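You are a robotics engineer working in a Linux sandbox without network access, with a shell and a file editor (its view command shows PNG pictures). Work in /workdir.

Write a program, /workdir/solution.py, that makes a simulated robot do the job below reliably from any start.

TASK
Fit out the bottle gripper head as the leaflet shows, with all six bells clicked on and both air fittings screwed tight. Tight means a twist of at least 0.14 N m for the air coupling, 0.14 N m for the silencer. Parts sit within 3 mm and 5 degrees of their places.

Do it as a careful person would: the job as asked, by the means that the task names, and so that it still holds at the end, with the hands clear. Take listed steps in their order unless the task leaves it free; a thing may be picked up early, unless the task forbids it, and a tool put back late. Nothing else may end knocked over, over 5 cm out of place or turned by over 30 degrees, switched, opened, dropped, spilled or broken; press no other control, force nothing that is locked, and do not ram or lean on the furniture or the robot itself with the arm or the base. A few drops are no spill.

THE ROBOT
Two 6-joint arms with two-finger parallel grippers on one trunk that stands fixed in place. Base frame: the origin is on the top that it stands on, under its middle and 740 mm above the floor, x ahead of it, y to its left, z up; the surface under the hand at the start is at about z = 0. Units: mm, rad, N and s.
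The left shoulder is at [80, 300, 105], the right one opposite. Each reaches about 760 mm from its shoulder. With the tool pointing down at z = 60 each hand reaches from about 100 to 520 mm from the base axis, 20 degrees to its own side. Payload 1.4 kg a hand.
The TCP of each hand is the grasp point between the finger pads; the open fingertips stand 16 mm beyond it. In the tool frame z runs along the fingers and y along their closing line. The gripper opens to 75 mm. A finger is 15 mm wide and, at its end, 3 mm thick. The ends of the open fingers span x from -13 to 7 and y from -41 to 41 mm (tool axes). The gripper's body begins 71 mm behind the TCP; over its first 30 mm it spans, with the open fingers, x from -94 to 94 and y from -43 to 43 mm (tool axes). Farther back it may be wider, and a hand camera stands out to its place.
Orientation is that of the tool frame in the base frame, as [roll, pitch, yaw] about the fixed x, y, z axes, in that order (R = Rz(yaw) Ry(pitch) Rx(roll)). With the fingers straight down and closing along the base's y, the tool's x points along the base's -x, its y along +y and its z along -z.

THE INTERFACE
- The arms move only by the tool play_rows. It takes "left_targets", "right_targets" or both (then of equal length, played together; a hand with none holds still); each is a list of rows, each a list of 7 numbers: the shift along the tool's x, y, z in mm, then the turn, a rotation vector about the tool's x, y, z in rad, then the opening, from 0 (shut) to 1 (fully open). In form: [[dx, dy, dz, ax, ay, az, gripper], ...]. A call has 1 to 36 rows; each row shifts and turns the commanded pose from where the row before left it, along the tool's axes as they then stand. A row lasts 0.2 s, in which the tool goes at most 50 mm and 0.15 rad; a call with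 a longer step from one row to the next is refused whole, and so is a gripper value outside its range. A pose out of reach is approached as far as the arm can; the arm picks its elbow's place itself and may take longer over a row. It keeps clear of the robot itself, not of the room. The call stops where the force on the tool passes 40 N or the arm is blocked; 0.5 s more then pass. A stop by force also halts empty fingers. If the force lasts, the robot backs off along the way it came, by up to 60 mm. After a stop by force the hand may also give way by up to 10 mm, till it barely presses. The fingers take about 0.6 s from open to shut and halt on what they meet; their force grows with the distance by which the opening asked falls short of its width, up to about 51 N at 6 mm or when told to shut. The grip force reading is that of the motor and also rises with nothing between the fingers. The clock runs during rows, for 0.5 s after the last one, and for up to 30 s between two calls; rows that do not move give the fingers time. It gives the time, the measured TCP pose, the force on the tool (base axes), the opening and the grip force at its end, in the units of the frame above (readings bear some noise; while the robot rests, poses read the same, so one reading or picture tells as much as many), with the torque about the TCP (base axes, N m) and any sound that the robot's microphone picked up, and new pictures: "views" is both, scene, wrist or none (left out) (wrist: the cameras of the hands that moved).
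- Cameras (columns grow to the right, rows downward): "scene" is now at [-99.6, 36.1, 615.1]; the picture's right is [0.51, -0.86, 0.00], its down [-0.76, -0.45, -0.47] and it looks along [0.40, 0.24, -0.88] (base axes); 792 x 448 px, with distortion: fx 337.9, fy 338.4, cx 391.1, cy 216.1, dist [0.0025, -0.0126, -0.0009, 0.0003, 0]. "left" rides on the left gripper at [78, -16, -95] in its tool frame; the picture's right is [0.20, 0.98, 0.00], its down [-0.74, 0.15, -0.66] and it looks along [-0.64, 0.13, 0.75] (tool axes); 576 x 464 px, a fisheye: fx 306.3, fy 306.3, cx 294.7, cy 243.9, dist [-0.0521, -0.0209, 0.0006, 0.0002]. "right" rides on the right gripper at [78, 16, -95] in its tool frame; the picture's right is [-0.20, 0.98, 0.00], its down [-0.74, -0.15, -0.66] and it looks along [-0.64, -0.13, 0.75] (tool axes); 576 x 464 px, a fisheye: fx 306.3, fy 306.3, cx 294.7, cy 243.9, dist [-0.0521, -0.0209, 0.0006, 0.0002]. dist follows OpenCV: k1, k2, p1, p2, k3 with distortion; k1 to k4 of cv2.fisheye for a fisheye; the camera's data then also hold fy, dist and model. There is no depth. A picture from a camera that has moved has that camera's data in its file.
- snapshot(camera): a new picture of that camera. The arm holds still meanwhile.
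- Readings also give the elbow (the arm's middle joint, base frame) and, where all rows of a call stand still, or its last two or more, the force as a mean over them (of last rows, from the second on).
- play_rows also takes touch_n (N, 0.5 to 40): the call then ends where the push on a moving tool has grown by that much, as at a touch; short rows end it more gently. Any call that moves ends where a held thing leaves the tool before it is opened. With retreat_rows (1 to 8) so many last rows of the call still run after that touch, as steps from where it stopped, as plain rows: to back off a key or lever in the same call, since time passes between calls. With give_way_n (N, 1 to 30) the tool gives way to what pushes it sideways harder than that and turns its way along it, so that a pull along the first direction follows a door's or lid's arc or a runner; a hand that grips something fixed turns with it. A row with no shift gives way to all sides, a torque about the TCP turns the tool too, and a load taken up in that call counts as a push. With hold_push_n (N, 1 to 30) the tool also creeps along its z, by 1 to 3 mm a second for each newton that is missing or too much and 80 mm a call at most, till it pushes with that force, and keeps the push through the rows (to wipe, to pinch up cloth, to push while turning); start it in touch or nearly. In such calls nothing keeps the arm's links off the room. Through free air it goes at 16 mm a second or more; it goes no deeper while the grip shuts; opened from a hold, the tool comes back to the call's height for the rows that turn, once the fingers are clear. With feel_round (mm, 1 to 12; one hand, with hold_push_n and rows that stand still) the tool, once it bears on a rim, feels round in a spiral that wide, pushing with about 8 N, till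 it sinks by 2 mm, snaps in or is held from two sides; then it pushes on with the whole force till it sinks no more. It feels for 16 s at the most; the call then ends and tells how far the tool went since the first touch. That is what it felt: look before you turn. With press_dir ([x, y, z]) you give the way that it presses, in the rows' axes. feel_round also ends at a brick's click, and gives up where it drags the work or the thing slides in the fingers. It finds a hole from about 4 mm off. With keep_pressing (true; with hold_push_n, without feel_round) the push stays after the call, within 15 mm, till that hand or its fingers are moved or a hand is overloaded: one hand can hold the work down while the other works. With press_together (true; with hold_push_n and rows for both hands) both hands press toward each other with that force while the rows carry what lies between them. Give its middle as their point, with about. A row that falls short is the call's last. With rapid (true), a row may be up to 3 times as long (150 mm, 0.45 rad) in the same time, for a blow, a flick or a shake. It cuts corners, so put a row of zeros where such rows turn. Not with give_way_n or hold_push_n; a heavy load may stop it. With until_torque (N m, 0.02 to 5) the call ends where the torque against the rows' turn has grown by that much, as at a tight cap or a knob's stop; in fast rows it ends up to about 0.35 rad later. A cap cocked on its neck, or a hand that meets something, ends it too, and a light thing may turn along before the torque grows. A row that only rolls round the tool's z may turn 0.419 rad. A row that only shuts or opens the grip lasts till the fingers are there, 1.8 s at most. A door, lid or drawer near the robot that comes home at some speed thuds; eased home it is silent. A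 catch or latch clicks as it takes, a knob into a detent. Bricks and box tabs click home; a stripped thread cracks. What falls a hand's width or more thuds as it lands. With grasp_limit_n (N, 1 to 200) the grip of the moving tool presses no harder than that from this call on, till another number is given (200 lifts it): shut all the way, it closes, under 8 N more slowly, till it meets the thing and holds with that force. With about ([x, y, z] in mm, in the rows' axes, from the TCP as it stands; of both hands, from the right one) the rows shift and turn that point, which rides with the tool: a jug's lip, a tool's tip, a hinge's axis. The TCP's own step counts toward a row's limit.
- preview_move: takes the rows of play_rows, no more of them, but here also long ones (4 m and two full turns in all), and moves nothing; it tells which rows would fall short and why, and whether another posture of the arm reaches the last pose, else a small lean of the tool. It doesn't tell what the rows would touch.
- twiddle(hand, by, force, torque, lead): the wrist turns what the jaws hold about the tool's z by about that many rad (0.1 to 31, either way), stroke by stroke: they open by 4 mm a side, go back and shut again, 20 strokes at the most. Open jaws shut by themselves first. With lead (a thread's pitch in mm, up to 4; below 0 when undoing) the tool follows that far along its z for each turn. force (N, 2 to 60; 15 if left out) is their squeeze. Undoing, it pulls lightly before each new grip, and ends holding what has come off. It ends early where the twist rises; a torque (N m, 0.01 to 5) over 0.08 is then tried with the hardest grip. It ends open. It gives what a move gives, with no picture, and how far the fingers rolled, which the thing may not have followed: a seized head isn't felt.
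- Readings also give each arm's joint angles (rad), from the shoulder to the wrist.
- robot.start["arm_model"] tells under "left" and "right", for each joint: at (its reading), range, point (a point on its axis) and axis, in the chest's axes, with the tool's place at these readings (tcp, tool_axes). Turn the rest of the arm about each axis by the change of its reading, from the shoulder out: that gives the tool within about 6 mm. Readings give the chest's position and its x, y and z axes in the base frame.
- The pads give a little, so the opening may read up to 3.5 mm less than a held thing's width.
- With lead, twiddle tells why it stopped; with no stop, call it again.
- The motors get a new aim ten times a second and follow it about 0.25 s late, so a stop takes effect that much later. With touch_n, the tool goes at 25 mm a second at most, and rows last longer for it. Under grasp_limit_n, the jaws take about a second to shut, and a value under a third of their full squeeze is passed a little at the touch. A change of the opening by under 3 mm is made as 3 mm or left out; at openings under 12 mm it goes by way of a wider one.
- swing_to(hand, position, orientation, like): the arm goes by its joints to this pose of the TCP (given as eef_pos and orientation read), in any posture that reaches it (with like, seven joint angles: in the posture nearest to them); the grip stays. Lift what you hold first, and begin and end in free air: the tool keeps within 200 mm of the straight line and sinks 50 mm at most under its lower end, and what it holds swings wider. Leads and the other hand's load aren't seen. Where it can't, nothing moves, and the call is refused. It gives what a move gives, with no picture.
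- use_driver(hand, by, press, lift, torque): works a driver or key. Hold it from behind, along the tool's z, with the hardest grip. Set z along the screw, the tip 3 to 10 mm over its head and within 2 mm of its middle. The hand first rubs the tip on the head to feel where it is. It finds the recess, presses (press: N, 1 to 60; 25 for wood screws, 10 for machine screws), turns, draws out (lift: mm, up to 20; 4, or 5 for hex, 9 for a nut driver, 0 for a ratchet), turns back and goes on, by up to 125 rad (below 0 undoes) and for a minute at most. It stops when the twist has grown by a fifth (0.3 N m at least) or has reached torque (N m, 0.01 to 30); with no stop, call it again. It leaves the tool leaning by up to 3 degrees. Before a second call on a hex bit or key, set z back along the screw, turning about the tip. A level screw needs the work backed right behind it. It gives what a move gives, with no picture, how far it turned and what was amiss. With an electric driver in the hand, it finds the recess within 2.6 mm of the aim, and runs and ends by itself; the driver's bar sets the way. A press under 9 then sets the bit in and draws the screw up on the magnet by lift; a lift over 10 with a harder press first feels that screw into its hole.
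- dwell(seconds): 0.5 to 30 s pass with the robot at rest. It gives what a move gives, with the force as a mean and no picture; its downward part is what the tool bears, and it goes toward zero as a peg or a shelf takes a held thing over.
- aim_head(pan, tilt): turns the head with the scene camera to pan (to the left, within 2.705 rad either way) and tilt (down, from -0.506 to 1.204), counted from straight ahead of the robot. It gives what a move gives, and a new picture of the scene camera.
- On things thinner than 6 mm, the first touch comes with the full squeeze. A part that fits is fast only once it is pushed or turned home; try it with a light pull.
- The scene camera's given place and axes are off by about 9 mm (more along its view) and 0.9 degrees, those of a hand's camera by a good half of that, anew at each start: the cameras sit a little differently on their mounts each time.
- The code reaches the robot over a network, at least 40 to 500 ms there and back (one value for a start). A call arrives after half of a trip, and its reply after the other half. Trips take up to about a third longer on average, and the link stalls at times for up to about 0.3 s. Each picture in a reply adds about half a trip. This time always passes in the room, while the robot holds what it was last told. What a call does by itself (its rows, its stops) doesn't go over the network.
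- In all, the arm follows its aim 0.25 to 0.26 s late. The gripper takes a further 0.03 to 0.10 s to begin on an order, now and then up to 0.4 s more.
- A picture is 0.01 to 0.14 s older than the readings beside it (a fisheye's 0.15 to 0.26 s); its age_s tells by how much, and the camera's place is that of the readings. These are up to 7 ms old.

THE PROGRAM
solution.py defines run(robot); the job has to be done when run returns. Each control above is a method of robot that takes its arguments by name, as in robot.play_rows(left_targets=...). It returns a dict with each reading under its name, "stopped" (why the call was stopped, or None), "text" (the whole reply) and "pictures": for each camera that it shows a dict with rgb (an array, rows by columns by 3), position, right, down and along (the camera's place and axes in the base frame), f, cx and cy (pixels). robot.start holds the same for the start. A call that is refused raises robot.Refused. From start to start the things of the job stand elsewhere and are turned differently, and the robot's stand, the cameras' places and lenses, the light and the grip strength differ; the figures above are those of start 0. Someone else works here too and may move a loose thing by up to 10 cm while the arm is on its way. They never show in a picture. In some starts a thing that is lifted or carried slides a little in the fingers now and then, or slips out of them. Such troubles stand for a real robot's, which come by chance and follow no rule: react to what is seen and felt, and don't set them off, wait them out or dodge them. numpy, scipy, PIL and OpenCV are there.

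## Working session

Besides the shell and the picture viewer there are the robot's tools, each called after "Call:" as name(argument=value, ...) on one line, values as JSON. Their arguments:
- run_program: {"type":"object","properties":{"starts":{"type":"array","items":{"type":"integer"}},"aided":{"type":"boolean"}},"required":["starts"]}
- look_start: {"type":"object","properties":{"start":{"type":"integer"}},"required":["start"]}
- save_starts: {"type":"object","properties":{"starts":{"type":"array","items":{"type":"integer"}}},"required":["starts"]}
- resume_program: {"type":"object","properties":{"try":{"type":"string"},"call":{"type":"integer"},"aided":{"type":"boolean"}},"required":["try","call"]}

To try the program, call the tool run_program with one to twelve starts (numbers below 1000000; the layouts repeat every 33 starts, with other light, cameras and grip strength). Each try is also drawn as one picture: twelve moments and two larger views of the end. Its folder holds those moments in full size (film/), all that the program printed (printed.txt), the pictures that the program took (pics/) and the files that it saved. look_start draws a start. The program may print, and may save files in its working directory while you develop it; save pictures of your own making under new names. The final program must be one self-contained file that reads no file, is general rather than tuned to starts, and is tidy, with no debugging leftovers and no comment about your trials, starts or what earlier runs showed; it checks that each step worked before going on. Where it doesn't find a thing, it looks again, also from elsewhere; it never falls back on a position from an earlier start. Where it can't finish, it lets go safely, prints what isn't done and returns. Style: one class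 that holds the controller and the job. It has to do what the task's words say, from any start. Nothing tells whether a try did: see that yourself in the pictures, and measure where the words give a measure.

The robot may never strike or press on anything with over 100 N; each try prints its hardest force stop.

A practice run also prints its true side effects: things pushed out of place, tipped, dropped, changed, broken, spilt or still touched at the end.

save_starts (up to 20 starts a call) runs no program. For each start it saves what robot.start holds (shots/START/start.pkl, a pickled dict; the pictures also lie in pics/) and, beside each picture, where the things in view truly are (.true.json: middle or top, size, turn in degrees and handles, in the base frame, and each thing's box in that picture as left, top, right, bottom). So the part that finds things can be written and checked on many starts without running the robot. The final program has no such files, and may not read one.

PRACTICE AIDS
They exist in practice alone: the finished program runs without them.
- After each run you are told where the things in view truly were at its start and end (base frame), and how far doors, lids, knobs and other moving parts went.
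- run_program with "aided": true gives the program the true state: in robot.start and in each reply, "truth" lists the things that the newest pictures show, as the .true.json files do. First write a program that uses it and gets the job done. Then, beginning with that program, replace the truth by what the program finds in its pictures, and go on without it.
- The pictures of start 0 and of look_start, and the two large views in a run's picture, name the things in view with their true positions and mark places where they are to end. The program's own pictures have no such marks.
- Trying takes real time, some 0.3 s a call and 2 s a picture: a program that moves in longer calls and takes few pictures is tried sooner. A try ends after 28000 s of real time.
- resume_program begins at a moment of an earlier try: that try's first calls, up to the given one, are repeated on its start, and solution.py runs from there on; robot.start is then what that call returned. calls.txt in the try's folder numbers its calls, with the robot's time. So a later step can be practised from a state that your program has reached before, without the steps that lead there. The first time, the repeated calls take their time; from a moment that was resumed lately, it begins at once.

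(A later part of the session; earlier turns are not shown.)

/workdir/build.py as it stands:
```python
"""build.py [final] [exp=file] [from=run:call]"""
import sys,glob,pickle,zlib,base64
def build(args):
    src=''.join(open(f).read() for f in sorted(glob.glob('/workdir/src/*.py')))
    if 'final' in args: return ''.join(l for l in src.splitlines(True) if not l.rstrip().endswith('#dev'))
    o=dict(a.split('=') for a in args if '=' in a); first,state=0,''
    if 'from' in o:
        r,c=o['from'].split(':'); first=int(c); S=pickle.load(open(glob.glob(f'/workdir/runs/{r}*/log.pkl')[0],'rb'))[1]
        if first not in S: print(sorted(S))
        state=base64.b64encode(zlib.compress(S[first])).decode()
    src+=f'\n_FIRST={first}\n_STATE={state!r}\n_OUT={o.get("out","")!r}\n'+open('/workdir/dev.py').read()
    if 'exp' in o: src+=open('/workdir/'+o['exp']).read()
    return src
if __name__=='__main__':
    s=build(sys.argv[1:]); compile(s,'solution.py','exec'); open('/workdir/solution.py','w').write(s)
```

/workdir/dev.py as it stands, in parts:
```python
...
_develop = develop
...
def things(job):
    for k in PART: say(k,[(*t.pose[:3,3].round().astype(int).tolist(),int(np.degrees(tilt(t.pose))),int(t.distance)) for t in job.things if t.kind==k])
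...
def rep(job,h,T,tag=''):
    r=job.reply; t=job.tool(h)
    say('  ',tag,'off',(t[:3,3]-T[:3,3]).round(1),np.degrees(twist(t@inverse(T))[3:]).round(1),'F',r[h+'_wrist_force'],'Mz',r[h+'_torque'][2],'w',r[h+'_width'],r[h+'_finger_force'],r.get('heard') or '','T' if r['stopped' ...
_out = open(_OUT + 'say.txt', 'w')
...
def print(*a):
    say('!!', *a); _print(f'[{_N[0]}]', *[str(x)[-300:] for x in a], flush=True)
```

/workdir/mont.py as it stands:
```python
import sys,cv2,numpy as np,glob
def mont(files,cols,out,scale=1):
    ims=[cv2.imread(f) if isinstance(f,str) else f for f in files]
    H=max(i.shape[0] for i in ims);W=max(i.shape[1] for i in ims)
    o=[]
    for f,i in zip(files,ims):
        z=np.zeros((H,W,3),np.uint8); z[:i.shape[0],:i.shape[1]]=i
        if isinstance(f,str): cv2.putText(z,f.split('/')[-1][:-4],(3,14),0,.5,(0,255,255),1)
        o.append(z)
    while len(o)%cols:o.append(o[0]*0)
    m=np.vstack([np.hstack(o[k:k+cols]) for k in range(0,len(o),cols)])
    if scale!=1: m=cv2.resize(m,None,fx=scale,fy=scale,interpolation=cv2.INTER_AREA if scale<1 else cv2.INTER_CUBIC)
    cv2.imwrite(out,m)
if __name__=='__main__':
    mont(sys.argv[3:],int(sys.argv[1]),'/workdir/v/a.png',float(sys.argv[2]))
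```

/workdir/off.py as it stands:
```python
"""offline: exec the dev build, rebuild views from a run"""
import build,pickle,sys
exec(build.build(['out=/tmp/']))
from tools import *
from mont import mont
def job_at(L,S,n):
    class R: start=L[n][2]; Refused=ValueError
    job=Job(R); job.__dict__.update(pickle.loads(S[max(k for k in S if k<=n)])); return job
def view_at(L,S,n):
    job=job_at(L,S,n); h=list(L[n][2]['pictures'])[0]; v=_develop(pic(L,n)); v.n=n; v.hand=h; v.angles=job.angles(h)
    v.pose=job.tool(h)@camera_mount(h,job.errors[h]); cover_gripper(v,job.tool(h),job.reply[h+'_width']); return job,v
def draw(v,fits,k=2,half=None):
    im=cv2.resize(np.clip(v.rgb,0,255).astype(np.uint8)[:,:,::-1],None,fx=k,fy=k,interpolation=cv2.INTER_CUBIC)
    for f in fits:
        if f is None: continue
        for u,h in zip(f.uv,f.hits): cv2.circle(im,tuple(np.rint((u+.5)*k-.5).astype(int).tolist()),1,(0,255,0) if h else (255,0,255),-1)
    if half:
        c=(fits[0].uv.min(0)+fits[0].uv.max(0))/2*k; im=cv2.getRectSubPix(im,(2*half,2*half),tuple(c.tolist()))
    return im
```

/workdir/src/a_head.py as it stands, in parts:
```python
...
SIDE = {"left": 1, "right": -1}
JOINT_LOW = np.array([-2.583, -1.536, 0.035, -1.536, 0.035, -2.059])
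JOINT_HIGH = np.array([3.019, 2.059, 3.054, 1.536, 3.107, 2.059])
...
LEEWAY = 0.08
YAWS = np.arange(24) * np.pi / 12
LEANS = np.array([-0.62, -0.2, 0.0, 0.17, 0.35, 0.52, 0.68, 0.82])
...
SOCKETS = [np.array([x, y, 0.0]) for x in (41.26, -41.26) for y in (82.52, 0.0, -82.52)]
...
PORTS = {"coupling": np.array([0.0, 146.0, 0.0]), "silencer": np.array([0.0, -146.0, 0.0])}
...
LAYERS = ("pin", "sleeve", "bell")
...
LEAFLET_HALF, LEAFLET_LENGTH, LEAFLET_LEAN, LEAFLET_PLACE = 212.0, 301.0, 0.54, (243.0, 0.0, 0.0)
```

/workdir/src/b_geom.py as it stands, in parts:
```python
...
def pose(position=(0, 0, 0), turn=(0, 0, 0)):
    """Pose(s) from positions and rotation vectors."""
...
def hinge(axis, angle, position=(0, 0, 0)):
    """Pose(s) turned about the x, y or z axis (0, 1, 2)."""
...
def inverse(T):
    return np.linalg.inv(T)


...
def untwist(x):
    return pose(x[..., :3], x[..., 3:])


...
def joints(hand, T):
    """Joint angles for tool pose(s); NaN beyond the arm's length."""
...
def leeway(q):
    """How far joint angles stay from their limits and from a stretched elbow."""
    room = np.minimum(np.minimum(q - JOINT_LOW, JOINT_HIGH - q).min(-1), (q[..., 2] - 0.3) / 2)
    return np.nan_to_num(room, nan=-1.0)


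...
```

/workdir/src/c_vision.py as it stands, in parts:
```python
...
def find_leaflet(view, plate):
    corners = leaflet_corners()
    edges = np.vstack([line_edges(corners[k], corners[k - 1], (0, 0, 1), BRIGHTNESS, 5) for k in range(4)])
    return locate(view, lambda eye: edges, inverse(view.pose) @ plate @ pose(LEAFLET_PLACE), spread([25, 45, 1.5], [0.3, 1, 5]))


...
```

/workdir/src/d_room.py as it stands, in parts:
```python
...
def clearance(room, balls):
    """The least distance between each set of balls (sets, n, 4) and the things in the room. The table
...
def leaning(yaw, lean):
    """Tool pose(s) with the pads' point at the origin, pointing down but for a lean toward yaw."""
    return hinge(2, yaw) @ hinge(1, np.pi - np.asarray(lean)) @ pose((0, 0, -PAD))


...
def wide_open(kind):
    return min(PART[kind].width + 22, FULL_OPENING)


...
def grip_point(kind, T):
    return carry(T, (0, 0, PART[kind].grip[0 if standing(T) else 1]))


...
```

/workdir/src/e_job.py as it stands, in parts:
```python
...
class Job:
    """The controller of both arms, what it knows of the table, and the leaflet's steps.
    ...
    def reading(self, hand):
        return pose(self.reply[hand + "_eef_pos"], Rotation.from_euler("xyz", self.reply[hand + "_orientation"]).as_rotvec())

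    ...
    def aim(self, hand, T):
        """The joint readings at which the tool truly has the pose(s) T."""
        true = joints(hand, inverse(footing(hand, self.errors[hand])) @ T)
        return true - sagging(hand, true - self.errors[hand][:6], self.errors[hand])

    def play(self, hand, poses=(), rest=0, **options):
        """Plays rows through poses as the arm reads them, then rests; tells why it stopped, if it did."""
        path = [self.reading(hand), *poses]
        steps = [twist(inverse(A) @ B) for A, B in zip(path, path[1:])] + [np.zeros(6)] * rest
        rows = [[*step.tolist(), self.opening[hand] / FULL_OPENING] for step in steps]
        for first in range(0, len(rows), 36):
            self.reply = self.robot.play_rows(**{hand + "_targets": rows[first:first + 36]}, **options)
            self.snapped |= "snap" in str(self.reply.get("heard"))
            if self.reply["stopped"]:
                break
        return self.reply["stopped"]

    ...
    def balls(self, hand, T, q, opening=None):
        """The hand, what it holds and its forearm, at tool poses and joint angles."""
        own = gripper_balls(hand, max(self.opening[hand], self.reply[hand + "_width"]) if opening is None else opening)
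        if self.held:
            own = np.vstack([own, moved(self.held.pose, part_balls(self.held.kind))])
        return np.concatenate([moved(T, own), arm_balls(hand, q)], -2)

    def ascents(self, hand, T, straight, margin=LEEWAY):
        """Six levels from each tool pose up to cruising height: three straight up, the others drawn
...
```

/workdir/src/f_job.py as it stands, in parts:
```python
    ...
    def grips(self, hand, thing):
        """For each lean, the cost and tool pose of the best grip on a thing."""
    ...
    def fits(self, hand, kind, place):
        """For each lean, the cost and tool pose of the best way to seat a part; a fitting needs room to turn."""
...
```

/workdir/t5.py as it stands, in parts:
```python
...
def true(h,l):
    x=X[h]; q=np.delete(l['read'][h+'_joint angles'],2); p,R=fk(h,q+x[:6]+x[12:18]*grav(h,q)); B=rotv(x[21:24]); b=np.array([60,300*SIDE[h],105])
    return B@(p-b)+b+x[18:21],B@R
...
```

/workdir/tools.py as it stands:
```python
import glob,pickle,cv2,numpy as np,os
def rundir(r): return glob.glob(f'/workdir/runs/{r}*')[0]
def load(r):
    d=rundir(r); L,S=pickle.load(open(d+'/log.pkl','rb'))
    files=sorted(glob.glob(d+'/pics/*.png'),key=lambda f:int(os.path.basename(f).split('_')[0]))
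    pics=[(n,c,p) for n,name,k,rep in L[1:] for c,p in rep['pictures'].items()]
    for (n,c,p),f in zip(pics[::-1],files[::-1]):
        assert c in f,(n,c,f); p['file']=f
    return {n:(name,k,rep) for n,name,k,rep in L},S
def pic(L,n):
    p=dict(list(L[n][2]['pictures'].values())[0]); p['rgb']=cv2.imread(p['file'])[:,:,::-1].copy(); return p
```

```bash
cd /workdir; cut -c1-260 runs/013_start5/say.txt | head -40; tail -1 runs/013_start5/say.txt; cut -c1-260 runs/013_start0/say.txt | head -16;  tail -1 runs/013_start0/say.txt; ls -la --time-style=full-iso runs/013*/log.pkl runs/013*/pics/001*
```

```text
[7] pin [(438, -309, 0, 0, 851), (335, -329, 0, 0, 799), (212, -169, 0, 0, 691), (451, -16, 0, 0, 828), (348, -225, 0, 0, 773), (359, -131, 0, 0, 760)]
[7] sleeve [(460, -391, 0, 0, 896), (322, -442, 0, 0, 842), (243, -252, 0, 0, 726), (169, 89, 0, 0, 669), (645, -255, 0, 0, 979), (472, -166, 0, 0, 837)]
[7] bell [(463, 378, -1, 0, 895), (413, 575, -1, 0, 956), (275, 422, -1, 0, 809), (190, 358, 0, 0, 743), (93, 111, 0, 0, 643), (420, 114, -1, 0, 808)]
[7] coupling [(422, 264, 13, 89, 823)]
[7] silencer []
[19] pin right cost -10.9 [453. -16.  -1.] 0 -> [-41.26  82.52   0.  ] lean 20 t 53.1
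[22]   pick (0.92, array([0.35, 0.29, 2.35]))
[25]   grip 12.5 53.7 [-0.59  0.8   0.02]
[30]   plate [-1.33  0.5   0.71]
[30]   held [0.71, 0.91] [ 3.03  0.08  0.17 -0.16 -3.66  0.06]
[32]    over off [-2.4 -0.3  0.3] [-0.3  0.1  0.1] F [-0.8, -1.5, -0.1] Mz 0.0 w 12.3 54.1  
[33]    lower off [-2.3 -1.  23.5] [-0.4  0.2  0.1] F [-2.0, -3.0, -0.6] Mz -0.02 w 12.3 53.9  T
[34]    lower off [ 0.  -0.7  0.3] [-0.3 -0.1 -0. ] F [0.5, 1.8, 2.4] Mz 0.02 w 12.3 53.8  
[37]   sits 1.0 0.0
[37] pin right cost -10.3 [ 348. -226.   -1.] 0 -> [41.26 82.52  0.  ] lean 20 t 78.7
[41]   pick (0.98, array([-0.98,  1.26,  0.99]))
[44]   grip 12.5 54.0 [-0.61  0.53 -0.02]
[49]   plate [-0.53  1.59  0.56]
[49]   held [0.82, 0.88] [ 1.66  0.2  -0.58 -0.04 -3.66  0.01]
[49] !! Trying again: a pin has slid too far in the fingers
[50] !! Trying again: a pose is out of reach
[51] !! Trying again: a pose is out of reach
[52] !! Trying again: a pose is out of reach
[53] !! Trying again: a pose is out of reach
[54] !! Trying again: a pose is out of reach
[55] !! Trying again: a pose is out of reach
[56] !! Trying again: a pose is out of reach
[57] !! Trying again: a pose is out of reach
[58] !! Trying again: a pose is out of reach
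[59] !! Trying again: a pose is out of reach
[60] !! Trying again: a pose is out of reach
[61] !! Trying again: a pose is out of reach
[62] !! Trying again: a pose is out of reach
[63] !! Stopped: a pose is out of reach
[63] !! Not done: pin, sleeve, bell, coupling, silencer
[63] cpu 13 wall 168 sim 114
[63] cpu 13 wall 168 sim 114
[7] pin [(504, 159, 0, 0, 887), (367, 46, 0, 0, 790), (503, 19, 0, 0, 881), (271, 24, 0, 0, 735)]
[7] sleeve [(425, 245, 0, 0, 844), (168, 145, 0, 0, 688), (317, -232, 0, 0, 779)]
[7] bell [(448, 726, -2, 0, 1097), (361, 450, -2, 0, 892), (239, 474, -1, 0, 848), (79, 461, 0, 0, 769), (251, 593, 0, 0, 924)]
[7] coupling [(412, 620, 13, 90, 1003)]
[7] silencer [(467, 245, 13, 90, 867)]
[19] pin right cost -10.9 [271.  24.  -0.] 0 -> [-41.26 -82.52   0.  ] lean 20 t 51.7
[22]   pick (0.97, array([-0.05,  0.31, -0.53]))
[25]   grip 12.5 50.7 [-0.19  0.17  0.69]
[30]   plate [ 0.6  -0.59 -0.12]
[30]   held [0.59, 0.92] [ 1.9   0.08 -0.98 -0.26 -4.18  0.09]
[30] !! Trying again: a pin has slid too far in the fingers
[31] !! Trying again: a pose is out of reach
[32] !! Trying again: a pose is out of reach
[33] !! Trying again: a pose is out of reach
[34] !! Trying again: a pose is out of reach
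[35] !! Trying again: a pose is out of reach
[43] cpu 11 wall 120 sim 81
-rw-r--r-- 1 agent agent 139534 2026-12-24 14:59:15.262141923 +0000 runs/013_start0/log.pkl
-rw-r--r-- 1 agent agent 207882 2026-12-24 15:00:03.528004843 +0000 runs/013_start5/log.pklls: cannot access 'runs/013*/pics/001*': No such file or directory
```

```bash
cd /workdir; python3 - <<'E'
def sub(f,a,b,n=1):
    s=open(f).read(); assert s.count(a)>=1,(f,a); open(f,'w').write(s.replace(a,b) if n==0 else s.replace(a,b,n))
sub('src/b_geom.py','''    """How far joint angles stay from their limits and from a stretched elbow."""
    room = np.minimum(np.minimum(q - JOINT_LOW, JOINT_HIGH - q).min(-1), (q[..., 2] - 0.3) / 2)
''','''    """How far joint angles stay from their limits; 150 mm short of a stretched arm count as a radian."""
    slack = 515 - 516 * np.cos(np.maximum(q[..., 2] - 0.24, 0) / 2)
    room = np.minimum(np.minimum(q - JOINT_LOW, JOINT_HIGH - q).min(-1), slack / 150)
''')
E
python3 - <<'E'
import pickle,json,glob
P=pickle.load(open('/workdir/plates.pkl','rb')); print(type(P), (list(P.items())[0] if isinstance(P,dict) else P[0]))
print(glob.glob('/workdir/shots/21/pics/*')); print(open(glob.glob('/workdir/shots/21/pics/*scene.true.json')[0]).read()[:700])
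E
```

```text
<class 'dict'> (0, (array([[ 9.99996383e-01,  8.04928230e-04, -2.56621732e-03,
         3.12095437e+02],
       [-7.89777654e-04,  9.99982286e-01,  5.89941238e-03,
         2.50591574e+02],
       [ 2.57092047e-03, -5.89736430e-03,  9.99979306e-01,
        -6.62066639e+00],
       [ 0.00000000e+00,  0.00000000e+00,  0.00000000e+00,
         1.00000000e+00]]), np.float64(0.7670454545454546), array([[ 5.12938629e-01, -7.57638593e-01,  4.03581127e-01,
        -9.96000000e+01],
       [-8.58425281e-01, -4.52708707e-01,  2.41165634e-01,
         3.61000000e+01],
       [-1.17009929e-05, -4.70147412e-01, -8.82587905e-01,
         6.15100000e+02],
       [ 0.00000000e+00,  0.00000000e+00,  0.00000000e+00,
         1.00000000e+00]])))
['/workdir/shots/21/pics/000_scene.png', '/workdir/shots/21/pics/000_left.json', '/workdir/shots/21/pics/000_left.png', '/workdir/shots/21/pics/000_scene.json', '/workdir/shots/21/pics/000_scene.true.json', '/workdir/shots/21/pics/000_right.true.json', '/workdir/shots/21/pics/000_right.png', '/workdir/shots/21/pics/000_left.true.json', '/workdir/shots/21/pics/000_right.json']
{"time_s": 0.0, "things": [{"name": "centring pin", "centre": [527.0, -97.0, 18.0], "size": [38.0, 38.0, 36.0], "yaw": 135.0, "tilt": 0, "foot_top_z": [0.0, 36.0], "box": [428, 81, 444, 98]}, {"name": "rubber sleeve", "centre": [339.0, -495.0, 17.0], "size": [38.0, 38.0, 34.0], "yaw": 140.0, "tilt": 0, "foot_top_z": [0.0, 34.0], "box": [601, 145, 627, 167]}, {"name": "centring pin", "centre": [648.0, -239.0, 18.0], "size": [38.0, 38.0, 36.0], "yaw": -15.0, "tilt": 0, "foot_top_z": [0.0, 36.0], "box": [480, 48, 495, 66]}, {"name": "rubber sleeve", "centre": [737.0, -424.0, 17.0], "size": [38.0, 38.0, 34.0], "yaw": -26.0, "tilt": 0, "foot_top_z": [0.0, 34.0], "box":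 [543, 25, 563, 45]}, {"name
```

```bash
cd /workdir; cat > r1.py <<'E'
exec(open('off.py').read())
import json
P=pickle.load(open('plates.pkl','rb'))
def layout(n):
    class R: start=pickle.load(open(f'shots/{n}/start.pkl','rb')); Refused=ValueError
    job=Job(R); T=P[n][0]; job.plate=hinge(2,np.arctan2(T[1,0],T[0,0]),T[:3,3]*[1,1,0]); job.leaflet=job.plate@pose(LEAFLET_PLACE)
    seen=[]
    for f in glob.glob(f'shots/{n}/pics/*.true.json'):
        for t in json.load(open(f))['things']:
            k=[k for k in LAYERS if k in t['name']]
            if k and t['centre'] not in seen:
                seen.append(t['centre']); job.things.append(Record(kind=k[0],pose=pose(np.array(t['centre'])*[1,1,0]),distance=300,tries=0))
    return job
if __name__=='__main__':
  for n in range(33):
    job=layout(n); out=[]
    for t in job.things:
        job.working=None; c={h:job.grips(h,t)[0].min()-3 for h in SIDE}
        if min(c.values())>7: out.append((t.kind,t.pose[:2,3].astype(int).tolist(),round(float(min(c.values())),1)))
    job.things=[]; s=[]
    for kind,st in (('pin',1),('sleeve',2),('bell',3)):
        job.stages=[st]*6; s.append(round(float(max(min(job.fits(h,kind,p)[0].min() for h in SIDE) for p in SOCKETS)),1))
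    for kind in PORTS: s.append([round(float(job.fits(h,kind,PORTS[kind])[0].min()),1) for h in SIDE])
    print(n,job.plate[:2,3].round(),s,out)
E
python3 r1.py
```

```text
[0] 0 [312. 251.] [0.0, 0.0, 0.0, [4.7, inf], [4.1, 5.0]] []
[0] 1 [ 302. -247.] [0.0, 0.0, 0.0, [4.8, 4.1], [inf, 4.7]] [('sleeve', [168, -280], inf), ('bell', [601, -28], inf)]
[0] 2 [307. 246.] [0.0, 0.0, 0.0, [4.7, inf], [4.1, 4.8]] [('sleeve', [211, 300], inf)]
[0] 3 [308. -53.] [0.0, 0.1, 0.3, [4.7, 4.7], [inf, 4.7]] []
[0] 4 [300. -53.] [0.0, 0.0, 0.2, [4.7, 4.7], [inf, 4.7]] [('sleeve', [135, -231], 7.5)]
[0] 5 [301.  47.] [0.0, 0.0, 0.2, [4.7, inf], [4.7, 4.7]] []
[0] 6 [306.  52.] [0.0, 0.1, 0.2, [4.7, inf], [4.7, 4.7]] []
[0] 7 [ 389. -180.] [0.2, 0.4, 0.4, [4.6, 4.6], [inf, 4.0]] [('sleeve', [786, -412], inf), ('pin', [727, -151], inf)]
[0] 8 [312. 252.] [0.0, 0.0, 0.0, [4.7, inf], [4.1, 5.1]] []
[0] 9 [ 318. -200.] [0.0, 0.0, 0.0, [4.7, 4.1], [inf, 4.7]] []
[0] 10 [325. -51.] [0.0, 0.2, 0.4, [4.7, 4.8], [inf, 4.7]] [('sleeve', [124, -219], 8.5)]
[0] 11 [301.  -1.] [0.0, 0.3, 0.4, [4.7, 8.8], [10.5, 4.7]] []
[0] 12 [ 308. -153.] [0.0, 0.0, 0.0, [4.7, 3.8], [inf, 4.7]] [('pin', [236, -328], 8.3), ('sleeve', [175, -324], inf)]
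[0] 13 [ 312. -271.] [0.0, 0.0, 0.0, [5.7, 4.1], [inf, 4.8]] []
[0] 14 [309. 171.] [0.0, 0.0, 0.0, [4.7, inf], [3.8, 4.7]] []
[0] 15 [314. 145.] [0.0, 0.0, 0.1, [4.6, inf], [3.8, 4.7]] []
[0] 16 [310.  36.] [0.0, 0.1, 0.2, [4.7, 16.3], [5.0, 4.7]] []
[0] 17 [310. 145.] [0.0, 0.0, 0.1, [4.6, inf], [3.8, 4.7]] []
[0] 18 [ 316. -237.] [0.0, 0.0, 0.0, [4.8, 4.2], [inf, 4.7]] [('bell', [597, 17], 8.8)]Traceback (most recent call last):
  File "/workdir/r1.py", line 16, in <module>
    job=layout(n); out=[]
  File "/workdir/r1.py", line 6, in layout
    job=Job(R); T=P[n][0]; job.plate=hinge(2,np.arctan2(T[1,0],T[0,0]),T[:3,3]*[1,1,0]); job.leaflet=job.plate@pose(LEAFLET_PLACE)
                  ~^^^
KeyError: 19
```

```bash
cd /workdir; python3 - <<'E'
s=open('r1.py').read()
s=s.replace("job.leaflet=job.plate@pose(LEAFLET_PLACE)","job.leaflet=job.plate@pose(LEAFLET_PLACE)\n    v=_develop(R.start['pictures']['scene']); f=find_leaflet(v,T); job.lscore=f and round(float(f.score),2)\n    if f and f.score>.4: job.leaflet=job.plate@inverse(T)@v.pose@f.pose")
s=s.replace("for n in range(33):","for n in P:").replace("print(n,job","print(n,job.lscore,(inverse(job.plate)@job.leaflet)[:2,3].round(),job")
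open('r1.py','w').write(s)
E
python3 r1.py; cat > r2.py <<'E'
exec(open('r1.py').read().split("if __name__")[0])
for n,xy,h in ((1,(168,-280),'right'),(2,(211,300),'left'),(12,(175,-324),'right')):
    job=layout(n); t=min(job.things,key=lambda t:np.linalg.norm(t.pose[:2,3]-xy))
    T=(pose(grip_point(t.kind,t.pose))@leaning(YAWS,LEANS[:,None])).reshape(-1,4,4)
    q=job.aim(h,T); ok=leeway(q)>LEEWAY; print(n,ok.sum(),np.nanmax(leeway(q)))
    path=job.ascents(h,T[ok],14); Q=job.aim(h,path.reshape(-1,4,4)); g=clearance(job.room(h,t),job.balls(h,path.reshape(-1,4,4),Q,60)).reshape(-1,6)
    for k,i in enumerate(np.flatnonzero(ok)):
        if g[k].min()>-10: print(LEANS[i//24],round(YAWS[i%24],2),q[i],leeway(Q).reshape(-1,6)[k],g[k].round())
E
python3 r2.py | head -70
```

```text
[0] 0 0.87 [258.  14.] [312. 251.] [0.0, 0.0, 0.0, [4.7, inf], [4.1, 5.0]] []
[0] 1 1.0 [217. -49.] [ 302. -247.] [0.0, 0.0, 0.0, [4.8, 4.1], [inf, 4.7]] [('sleeve', [168, -280], inf)]
[0] 2 0.99 [208.  29.] [307. 246.] [0.0, 0.0, 0.0, [4.7, inf], [4.1, 4.8]] [('sleeve', [211, 300], inf)]
[0] 3 1.0 [254.  63.] [308. -53.] [0.0, 0.1, 0.3, [4.7, 4.7], [inf, 4.7]] []
[0] 4 0.82 [245. -77.] [300. -53.] [0.0, 0.0, 0.2, [4.7, 4.7], [inf, 4.7]] [('sleeve', [135, -231], 7.5)]
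[0] 5 1.0 [236.   9.] [301.  47.] [0.0, 0.0, 0.2, [4.7, inf], [4.7, 4.7]] []
[0] 6 0.92 [259.  61.] [306.  52.] [0.0, 0.1, 0.2, [4.7, inf], [4.7, 4.7]] []
[0] 7 0.97 [250.  76.] [ 389. -180.] [0.2, 0.4, 0.4, [4.6, 4.6], [inf, 4.0]] [('sleeve', [786, -412], inf), ('pin', [727, -151], inf)]
[0] 8 1.0 [243.  14.] [312. 252.] [0.0, 0.0, 0.0, [4.7, inf], [4.1, 5.1]] []
[0] 9 0.99 [242. -51.] [ 318. -200.] [0.0, 0.0, 0.0, [4.7, 4.1], [inf, 4.7]] []
[0] 10 0.98 [244.  49.] [325. -51.] [0.0, 0.2, 0.4, [4.7, 4.8], [inf, 4.7]] [('sleeve', [124, -219], 8.5)]
[0] 11 1.0 [245.  15.] [301.  -1.] [0.0, 0.3, 0.4, [4.7, 8.8], [10.5, 4.7]] []
[0] 12 0.86 [252.  42.] [ 308. -153.] [0.0, 0.0, 0.0, [4.7, 3.8], [inf, 4.7]] [('pin', [236, -328], 8.3), ('sleeve', [175, -324], inf)]
[0] 13 0.81 [268. -60.] [ 312. -271.] [0.0, 0.0, 0.0, [5.7, 4.1], [inf, 4.8]] []
[0] 14 0.93 [248. -63.] [309. 171.] [0.0, 0.0, 0.0, [4.7, inf], [3.8, 4.7]] []
[0] 15 0.8 [250.  76.] [314. 145.] [0.0, 0.0, 0.1, [4.6, inf], [3.8, 4.7]] []
[0] 16 0.94 [237. -50.] [310.  36.] [0.0, 0.1, 0.2, [4.7, 16.3], [5.0, 4.7]] []
[0] 17 0.86 [256.  -9.] [310. 145.] [0.0, 0.0, 0.1, [4.6, inf], [3.8, 4.7]] []
[0] 18 0.62 [248. -96.] [ 316. -237.] [0.0, 0.0, 0.0, [4.8, 4.2], [inf, 4.7]] []
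[0] 20 1.0 [240.  87.] [ 317. -266.] [0.0, 0.0, 0.0, [5.6, 4.2], [inf, 4.7]] []
[0] 21 0.98 [269.   6.] [ 311. -169.] [0.0, 0.0, 0.0, [4.7, 4.7], [inf, 4.1]] [('sleeve', [737, -424], inf)]
[0] 22 1.0 [233.  44.] [ 331. -110.] [0.0, 0.1, 0.2, [4.6, 4.7], [inf, 4.2]] [('pin', [760, -168], inf), ('sleeve', [707, -437], inf), ('pin', [696, -63], inf), ('sleeve', [767, -269], inf), ('pin', [478, -212], inf), ('sleeve', [725, -335], inf)]
[0] 23 0.86 [253.  69.] [302.  51.] [0.0, 0.0, 0.2, [4.7, inf], [4.7, 4.7]] []
[0] 24 0.91 [255.  14.] [ 311. -157.] [0.0, 0.0, 0.1, [4.7, 3.8], [inf, 4.7]] []
[0] 25 0.85 [253. -56.] [305. 248.] [0.0, 0.0, 0.0, [4.8, inf], [4.1, 4.8]] []
[0] 26 0.89 [190.  39.] [308. 151.] [0.0, 0.0, 0.1, [4.7, inf], [3.8, 4.7]] []
[0] 27 1.0 [235.   6.] [ 308. -195.] [0.0, 0.0, 0.0, [4.7, 4.1], [inf, 4.7]] [('pin', [219, -262], inf)]
[0] 28 0.84 [230.   2.] [302. 134.] [0.0, 0.0, 0.1, [4.6, inf], [3.8, 4.7]] [('bell', [157, 341], inf)]
[0] 29 0.97 [ 237. -113.] [ 274. -143.] [0.0, 0.0, 0.0, [4.7, 3.8], [inf, 4.7]] [('pin', [165, -320], inf)]
[0] 30 0.94 [240.  81.] [314.  52.] [0.0, 0.1, 0.3, [4.7, inf], [4.7, 4.7]] []
[0] 31 0.9 [228.  -5.] [ 251. -192.] [0.8, 0.8, 0.3, [4.7, 3.8], [inf, 6.9]] [('sleeve', [143, -233], inf)]
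[0] 32 1.0 [229. -11.] [303. -54.] [0.0, 0.1, 0.2, [4.7, 4.7], [inf, 4.7]] [('sleeve', [627, -330], inf)]
[0] 1 116 0.4786848651256439
[0] 2 122 0.5659744081649833
[0] 0.17 0.26 [-0.02 -0.44  2.49  0.91  1.61  0.24] [0.57 0.59 0.56 0.44 0.28 0.13] [-8. -8. -8. -6. 30. 70.]
[0] 0.35 0.52 [ 0.07 -0.63  2.58  0.88  1.76  0.56] [0.47 0.5  0.52 0.48 0.33 0.19] [-3. -1.  4. 14. 25. 57.]
[0] 0.35 0.79 [ 0.09 -0.59  2.56  0.92  1.84  0.85] [0.49 0.52 0.54 0.43 0.28 0.14] [-6. -3.  1. 22. 41. 57.]
[0] 0.35 5.5 [-0.09 -0.59  2.56  0.92  1.3  -0.85] [0.49 0.52 0.54 0.43 0.28 0.14] [-6. -3.  1. 11. 24. 57.]
[0] 0.52 0.52 [ 0.22 -0.8   2.67  0.85  1.91  0.67] [0.38 0.41 0.44 0.51 0.37 0.24] [-2. -1.  4. 14. 14. 39.]
[0] 0.52 0.79 [ 0.29 -0.69  2.63  0.92  2.02  1.01] [0.43 0.45 0.48 0.43 0.29 0.15] [-7. -4.  0. 22. 32. 52.]
[0] 0.52 5.5 [-0.29 -0.69  2.63  0.92  1.12 -1.01] [0.43 0.45 0.48 0.43 0.29 0.15] [-7. -4.  0. 12. 16. 40.]
[0] 0.68 0.52 [ 0.41 -0.92  2.74  0.86  2.1   0.81] [0.31 0.34 0.37 0.49 0.38 0.26] [-2. -1.  4. 12. 14. 23.]
[0] 0.82 0.52 [ 0.63 -0.98  2.79  0.9   2.31  1.  ] [0.26 0.29 0.32 0.44 0.34 0.22] [-10.  -5.  -0.   4.  12.  15.]
[0] 12 117 0.49435786491631895
```

```bash
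cd /workdir; cat > r2.py <<'E'
exec(open('r1.py').read().split("if __name__")[0])
for n,xy,h in ((1,(168,-280),'right'),(2,(211,300),'left'),(12,(175,-324),'right'),(27,(219,-262),'right'),(28,(157,341),'left'),(29,(165,-320),'right'),(31,(143,-233),'right'),(32,(627,-330),'right'),(22,(478,-212),'right')):
    job=layout(n); t=min(job.things,key=lambda t:np.linalg.norm(t.pose[:2,3]-xy))
    T=(pose(grip_point(t.kind,t.pose))@leaning(YAWS,LEANS[:,None])).reshape(-1,4,4)
    q=job.aim(h,T); ok=leeway(q)>LEEWAY; print(n,xy,job.plate[:2,3],ok.sum(),[(o.kind,(o.pose[:2,3]-xy).tolist()) for o in job.things if 0<np.linalg.norm(o.pose[:2,3]-xy)<110])
    path=job.ascents(h,T[ok],14); Q=job.aim(h,path.reshape(-1,4,4)); B=job.balls(h,path.reshape(-1,4,4),Q,wide_open(t.kind)); g=np.nan_to_num(clearance(job.room(h,t),B),nan=-99).reshape(-1,6)
    job.things=[]; g2=np.nan_to_num(clearance(job.room(h),B),nan=-99).reshape(-1,6)
    for k in np.argsort(-g[:,:3].min(1))[:2].tolist()+np.argsort(-g2[:,:3].min(1))[:1].tolist():
        i=np.flatnonzero(ok)[k]; print('  ',LEANS[i//24],round(YAWS[i%24],2),q[i],leeway(Q).reshape(-1,6)[k],g[k].round(),g2[k].round())
E
python3 r2.py | head -70
```

```text
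[0] 1 (168, -280) [ 301.88 -246.8 ] 116 []
[0]    0.0 5.5 [-0.08 -0.5   2.53  1.09  1.57  0.71] [ 0.45  0.41  0.38  0.26 -0.18 -0.29] [ 11.  11.  11.  11. -44. -15.] [ 11.  11.  11.  11. -44. -15.]
[0]    0.0 5.76 [-0.01 -0.46  2.52  1.07  1.57  0.51] [ 0.46  0.43  0.4   0.27 -0.22 -0.33] [  9.   9.   9.  18. -39. -15.] [  9.   9.   9.  18. -39. -15.]
[0]    0.0 5.5 [-0.08 -0.5   2.53  1.09  1.57  0.71] [ 0.45  0.41  0.38  0.26 -0.18 -0.29] [ 11.  11.  11.  11. -44. -15.] [ 11.  11.  11.  11. -44. -15.]
[0] 2 (211, 300) [307.23 245.86] 122 [('pin', [-72.0, -64.0])]
[0]    0.0 0.26 [-0.06 -0.25  2.38  0.99  1.57  0.2 ] [ 0.54  0.51  0.48  0.36  0.19 -0.32] [ -0.   3.   4.  14.  49. -15.] [ -0.   3.   4.  14.  49. -15.]
[0]    0.68 0.52 [ 0.41 -0.92  2.74  0.86  2.1   0.81] [0.31 0.34 0.37 0.49 0.38 0.26] [-2. -1.  4. 12. 14. 23.] [-2. -1.  4. 12. 14. 23.]
[0]    0.0 0.26 [-0.06 -0.25  2.38  0.99  1.57  0.2 ] [ 0.54  0.51  0.48  0.36  0.19 -0.32] [ -0.   3.   4.  14.  49. -15.] [ -0.   3.   4.  14.  49. -15.]
[0] 12 (175, -324) [ 307.75 -153.24] 117 [('pin', [61.0, -4.0])]
[0]    -0.2 4.97 [-0.63 -0.29  2.47  1.11  1.45  0.67] [ 0.43  0.4   0.36  0.23 -0.18 -0.31] [ 16.  18.  21.  23. -49. -16.] [ 21.  22.  23.  23. -49. -16.]
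[0]    0.0 5.24 [-0.43 -0.44  2.51  1.06  1.57  0.62] [ 0.47  0.44  0.41  0.28  0.12 -0.32] [ 15.  20.  23.  24.  25. -15.] [ 18.  21.  24.  24.  25. -15.]
[0]    -0.62 4.71 [-0.95  0.07  2.41  1.18  1.23  0.53] [ 0.36  0.32  0.29  0.15 -0.15 -0.32] [ -4.   0.   6.  24. -52. -16.] [ 23.  24.  24.  24. -52. -16.]
[0] 27 (219, -262) [ 308.13 -194.57] 119 []
[0]    0.68 6.02 [ 0.59 -0.88  2.74  0.77  2.06  0.72] [0.31 0.34 0.37 0.49 0.46 0.33] [ 1.  1.  6. 16. 16. 25.] [ 1.  1.  6. 16. 16. 25.]
[0]    0.52 6.02 [ 0.42 -0.74  2.66  0.78  1.89  0.62] [0.39 0.42 0.45 0.57 0.42 0.29] [-0.  1.  5. 17. 18. 41.] [-0.  1.  5. 17. 18. 41.]
[0]    0.68 6.02 [ 0.59 -0.88  2.74  0.77  2.06  0.72] [0.31 0.34 0.37 0.49 0.46 0.33] [ 1.  1.  6. 16. 16. 25.] [ 1.  1.  6. 16. 16. 25.]
[0] 28 (157, 341) [301.67 134.3 ] 116 []
[0]    -0.2 1.31 [-0.78 -0.31  2.45  1.16  1.47  0.52] [ 0.38  0.35  0.31  0.21 -0.19 -0.32] [ 12.  12.  12.  12. -43. -16.] [ 12.  12.  12.  12. -43. -16.]
[0]    -0.62 1.31 [-0.92  0.14  2.31  1.27  1.35  0.32] [ 0.27  0.24  0.2   0.01 -0.19 -0.36] [ 11.  11.  11. -62. -50. -16.] [ 11.  11.  11. -62. -50. -16.]
[0]    -0.62 0.52 [-0.47  0.23  2.2   1.32  1.54  0.04] [ 0.22  0.19  0.16 -0.08 -0.27 -0.44] [-18. -11.  -4. -45. -28. -11.] [ 20.  23.  28. -45. -28. -11.]
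[0] 29 (165, -320) [ 274.09 -143.15] 116 []
[0]    -0.62 4.71 [-0.98  0.05  2.45  1.18  1.24  0.5 ] [ 0.36  0.32  0.29  0.14 -0.14 -0.31] [ 15.  15.  16.  23. -36. -16.] [ 15.  15.  16.  23. -36. -16.]
[0]    -0.62 4.97 [-0.83  0.12  2.37  1.21  1.3   0.4 ] [ 0.33  0.29  0.26  0.03 -0.16 -0.33] [ 14.  15.  16. -53. -42. -16.] [ 14.  15.  16. -53. -42. -16.]
[0]    -0.62 4.71 [-0.98  0.05  2.45  1.18  1.24  0.5 ] [ 0.36  0.32  0.29  0.14 -0.14 -0.31] [ 15.  15.  16.  23. -36. -16.] [ 15.  15.  16.  23. -36. -16.]
[0] 31 (143, -233) [ 251.29 -192.16] 116 []
[0]    0.17 0.0 [ 0.61 -0.66  2.59  1.07  1.67  0.6 ] [ 0.47  0.44  0.41  0.29  0.15 -0.39] [  4.   4.   4.   4.  13. -16.] [  4.   4.   4.   4.  13. -16.]
[0]    0.0 0.0 [ 0.49 -0.48  2.52  1.08  1.57  0.49] [ 0.46  0.42  0.39  0.27 -0.22 -0.33] [  4.   5.   5.  15. -36. -15.] [  4.   5.   5.  15. -36. -15.]
[0]    0.17 0.0 [ 0.61 -0.66  2.59  1.07  1.67  0.6 ] [ 0.47  0.44  0.41  0.29  0.15 -0.39] [  4.   4.   4.   4.  13. -16.] [  4.   4.   4.   4.  13. -16.]
[0] 32 (627, -330) [303.18 -54.47] 20 [('pin', [3.0, -62.0])]
[0]    -0.62 4.19 [-0.29  1.1   0.71  1.15  0.97  1.86] [0.09 0.08 0.07 0.13 0.15 0.14] [-5.  2.  9. 20. 20. 48.] [20. 20. 20. 20. 20. 48.]
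[0]    0.82 0.79 [-0.2   0.85  1.07  0.66  0.92 -0.8 ] [0.29 0.27 0.26 0.19 0.13 0.17] [-6. -2. -2.  3. 13. 30.] [-2. -2. -2.  3. 13. 30.]
[0]    -0.62 4.19 [-0.29  1.1   0.71  1.15  0.97  1.86] [0.09 0.08 0.07 0.13 0.15 0.14] [-5.  2.  9. 20. 20. 48.] [20. 20. 20. 20. 20. 48.]
[0] 22 (478, -212) [ 330.97 -109.8 ] 99 [('sleeve', [66.0, -49.0])]
[0]    0.0 5.5 [0.13 0.75 1.12 1.25 1.57 0.91] [0.29 0.26 0.23 0.15 0.12 0.08] [ 0.  0.  1. 15. 54. 89.] [ 0.  0.  1. 15. 54. 89.]
[0]    0.17 5.5 [0.18 0.64 1.3  1.09 1.71 0.96] [0.44 0.42 0.39 0.28 0.14 0.12] [-1.  1.  2. 20. 54. 89.] [-1.  1.  2. 20. 54. 89.]
[0]    0.0 5.5 [0.13 0.75 1.12 1.25 1.57 0.91] [0.29 0.26 0.23 0.15 0.12 0.08] [ 0.  0.  1. 15. 54. 89.] [ 0.  0.  1. 15. 54. 89.]
```

```bash
cd /workdir; rm -f v/a.png; python3 mont.py 2 0.9 shots/7/pics/000_scene.png shots/22/pics/000_scene.png shots/1/pics/000_scene.png shots/31/pics/000_scene.png
```

```text
(no output)
```

View /workdir/v/a.png

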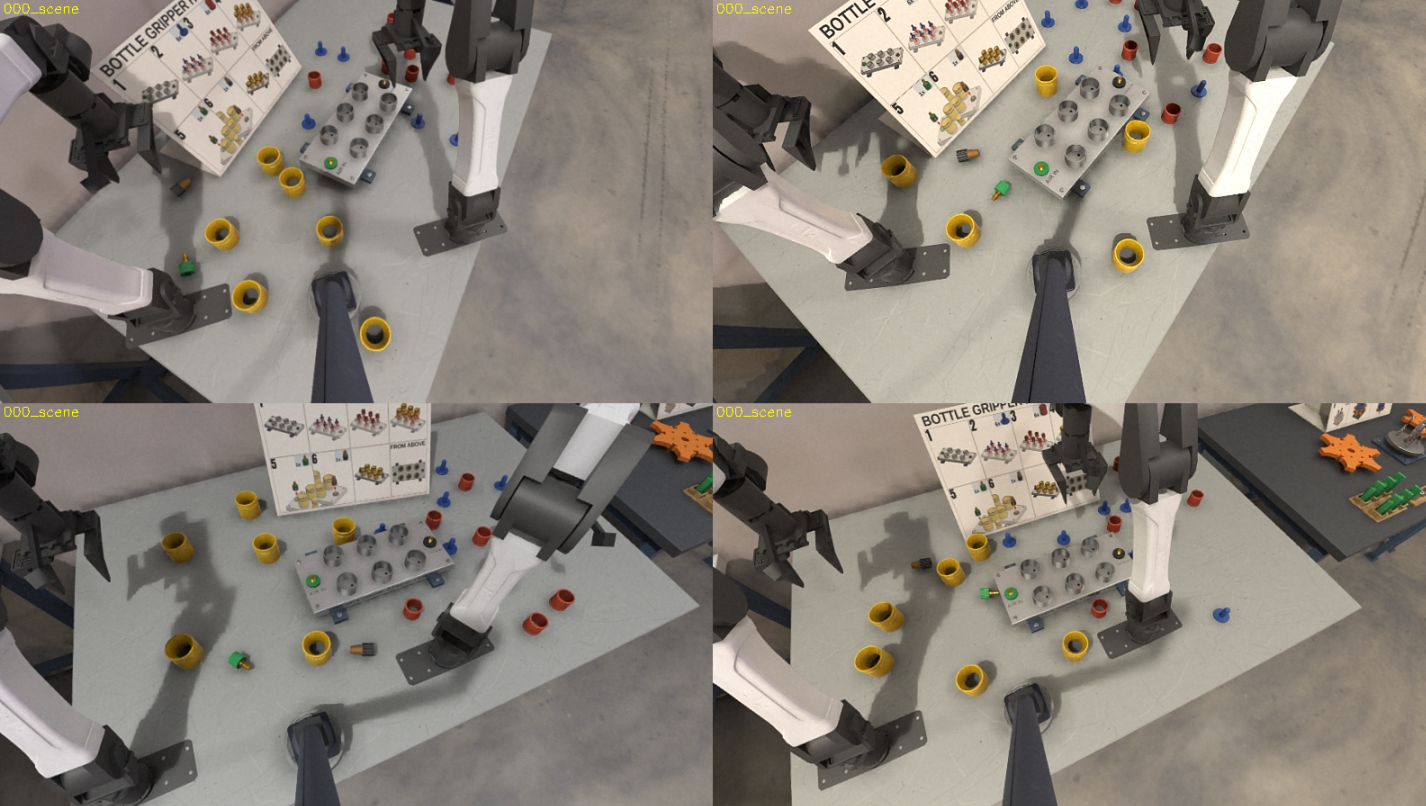

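```bash
cd /workdir; cat > r3.py <<'E'
exec(open('off.py').read())
import matplotlib; matplotlib.use('Agg'); import matplotlib.pyplot as plt
D=[]
for run in ('009','012','013_start5'):
  L,S=load(run); ns=sorted(L); prev=None
  def rd(r,h): return pose(r[h+'_eef_pos'],Rotation.from_euler('xyz',r[h+'_orientation']).as_rotvec())
  last={h:np.zeros(6) for h in SIDE}
  for a,b in zip(ns,ns[1:]):
    name,k,r=L[b]
    for h in SIDE:
        if h+'_targets' in k and not r['stopped']:
            T=rd(L[a][2],h); q0=joints(h,T)
            for row in k[h+'_targets']: Tp=T; T=T@untwist(np.array(row[:6]))
            want=joints(h,T)-q0; got=joints(h,rd(r,h))-q0; end=joints(h,T)-joints(h,Tp)
            if np.linalg.norm(r[h+'_wrist_force'])<6 and np.linalg.norm(L[a][2][h+'_wrist_force'])<6 and abs(want).max()<.15: D.append((want,got,last[h].copy()))
            last[h]=np.where(abs(end)>2e-3,np.sign(end),last[h])
D=np.array(D); print(D.shape)
fig,ax=plt.subplots(2,3,figsize=(15,9))
for j in range(6):
    s=D[:,2,j]; x=D[:,0,j]*s*1e3; y=(D[:,1,j]-D[:,0,j])*s*1e3
    ax.flat[j].scatter(x,y,s=8); ax.flat[j].set_xlim(-40,40); ax.flat[j].set_ylim(-15,15); ax.flat[j].grid()
plt.tight_layout(); plt.savefig('v/a.png',dpi=85)
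E
rm -f v/a.png; python3 r3.py
```

```text
Traceback (most recent call last):
  File "/workdir/r3.py", line 2, in <module>
    import matplotlib; matplotlib.use('Agg'); import matplotlib.pyplot as plt
    ^^^^^^^^^^^^^^^^^
ModuleNotFoundError: No module named 'matplotlib'
```

View /workdir/v/a.png

```text
The path /workdir/v/a.png does not exist. Please provide a valid path.
```

```bash
cd /workdir; python3 - <<'E'
s=open('r3.py').read().replace("import matplotlib; matplotlib.use('Agg'); import matplotlib.pyplot as plt\n","")
s=s[:s.index('fig,ax')]+'''ims=[]
for j in range(6):
    s=D[:,2,j]; x=D[:,0,j]*s*1e3; y=(D[:,1,j]-D[:,0,j])*s*1e3; im=np.full((400,480,3),255,np.uint8)
    for g in range(-40,41,10): cv2.line(im,(240+6*g,0),(240+6*g,400),(200,200,200) if g else (0,0,0))
    for g in range(-15,16,5): cv2.line(im,(0,200-13*g),(480,200-13*g),(200,200,200) if g else (0,0,0))
    for a,b in zip(x,y): cv2.circle(im,(int(240+6*a),int(200-13*b)),2,(200,0,0),-1)
    cv2.putText(im,f'j{j}',(5,20),0,.7,(0,0,255),2); ims.append(im)
mont(ims,3,'v/a.png')
'''
open('r3.py','w').write(s)
E
python3 r3.py
```

```text
[0] (212, 3, 6)
```

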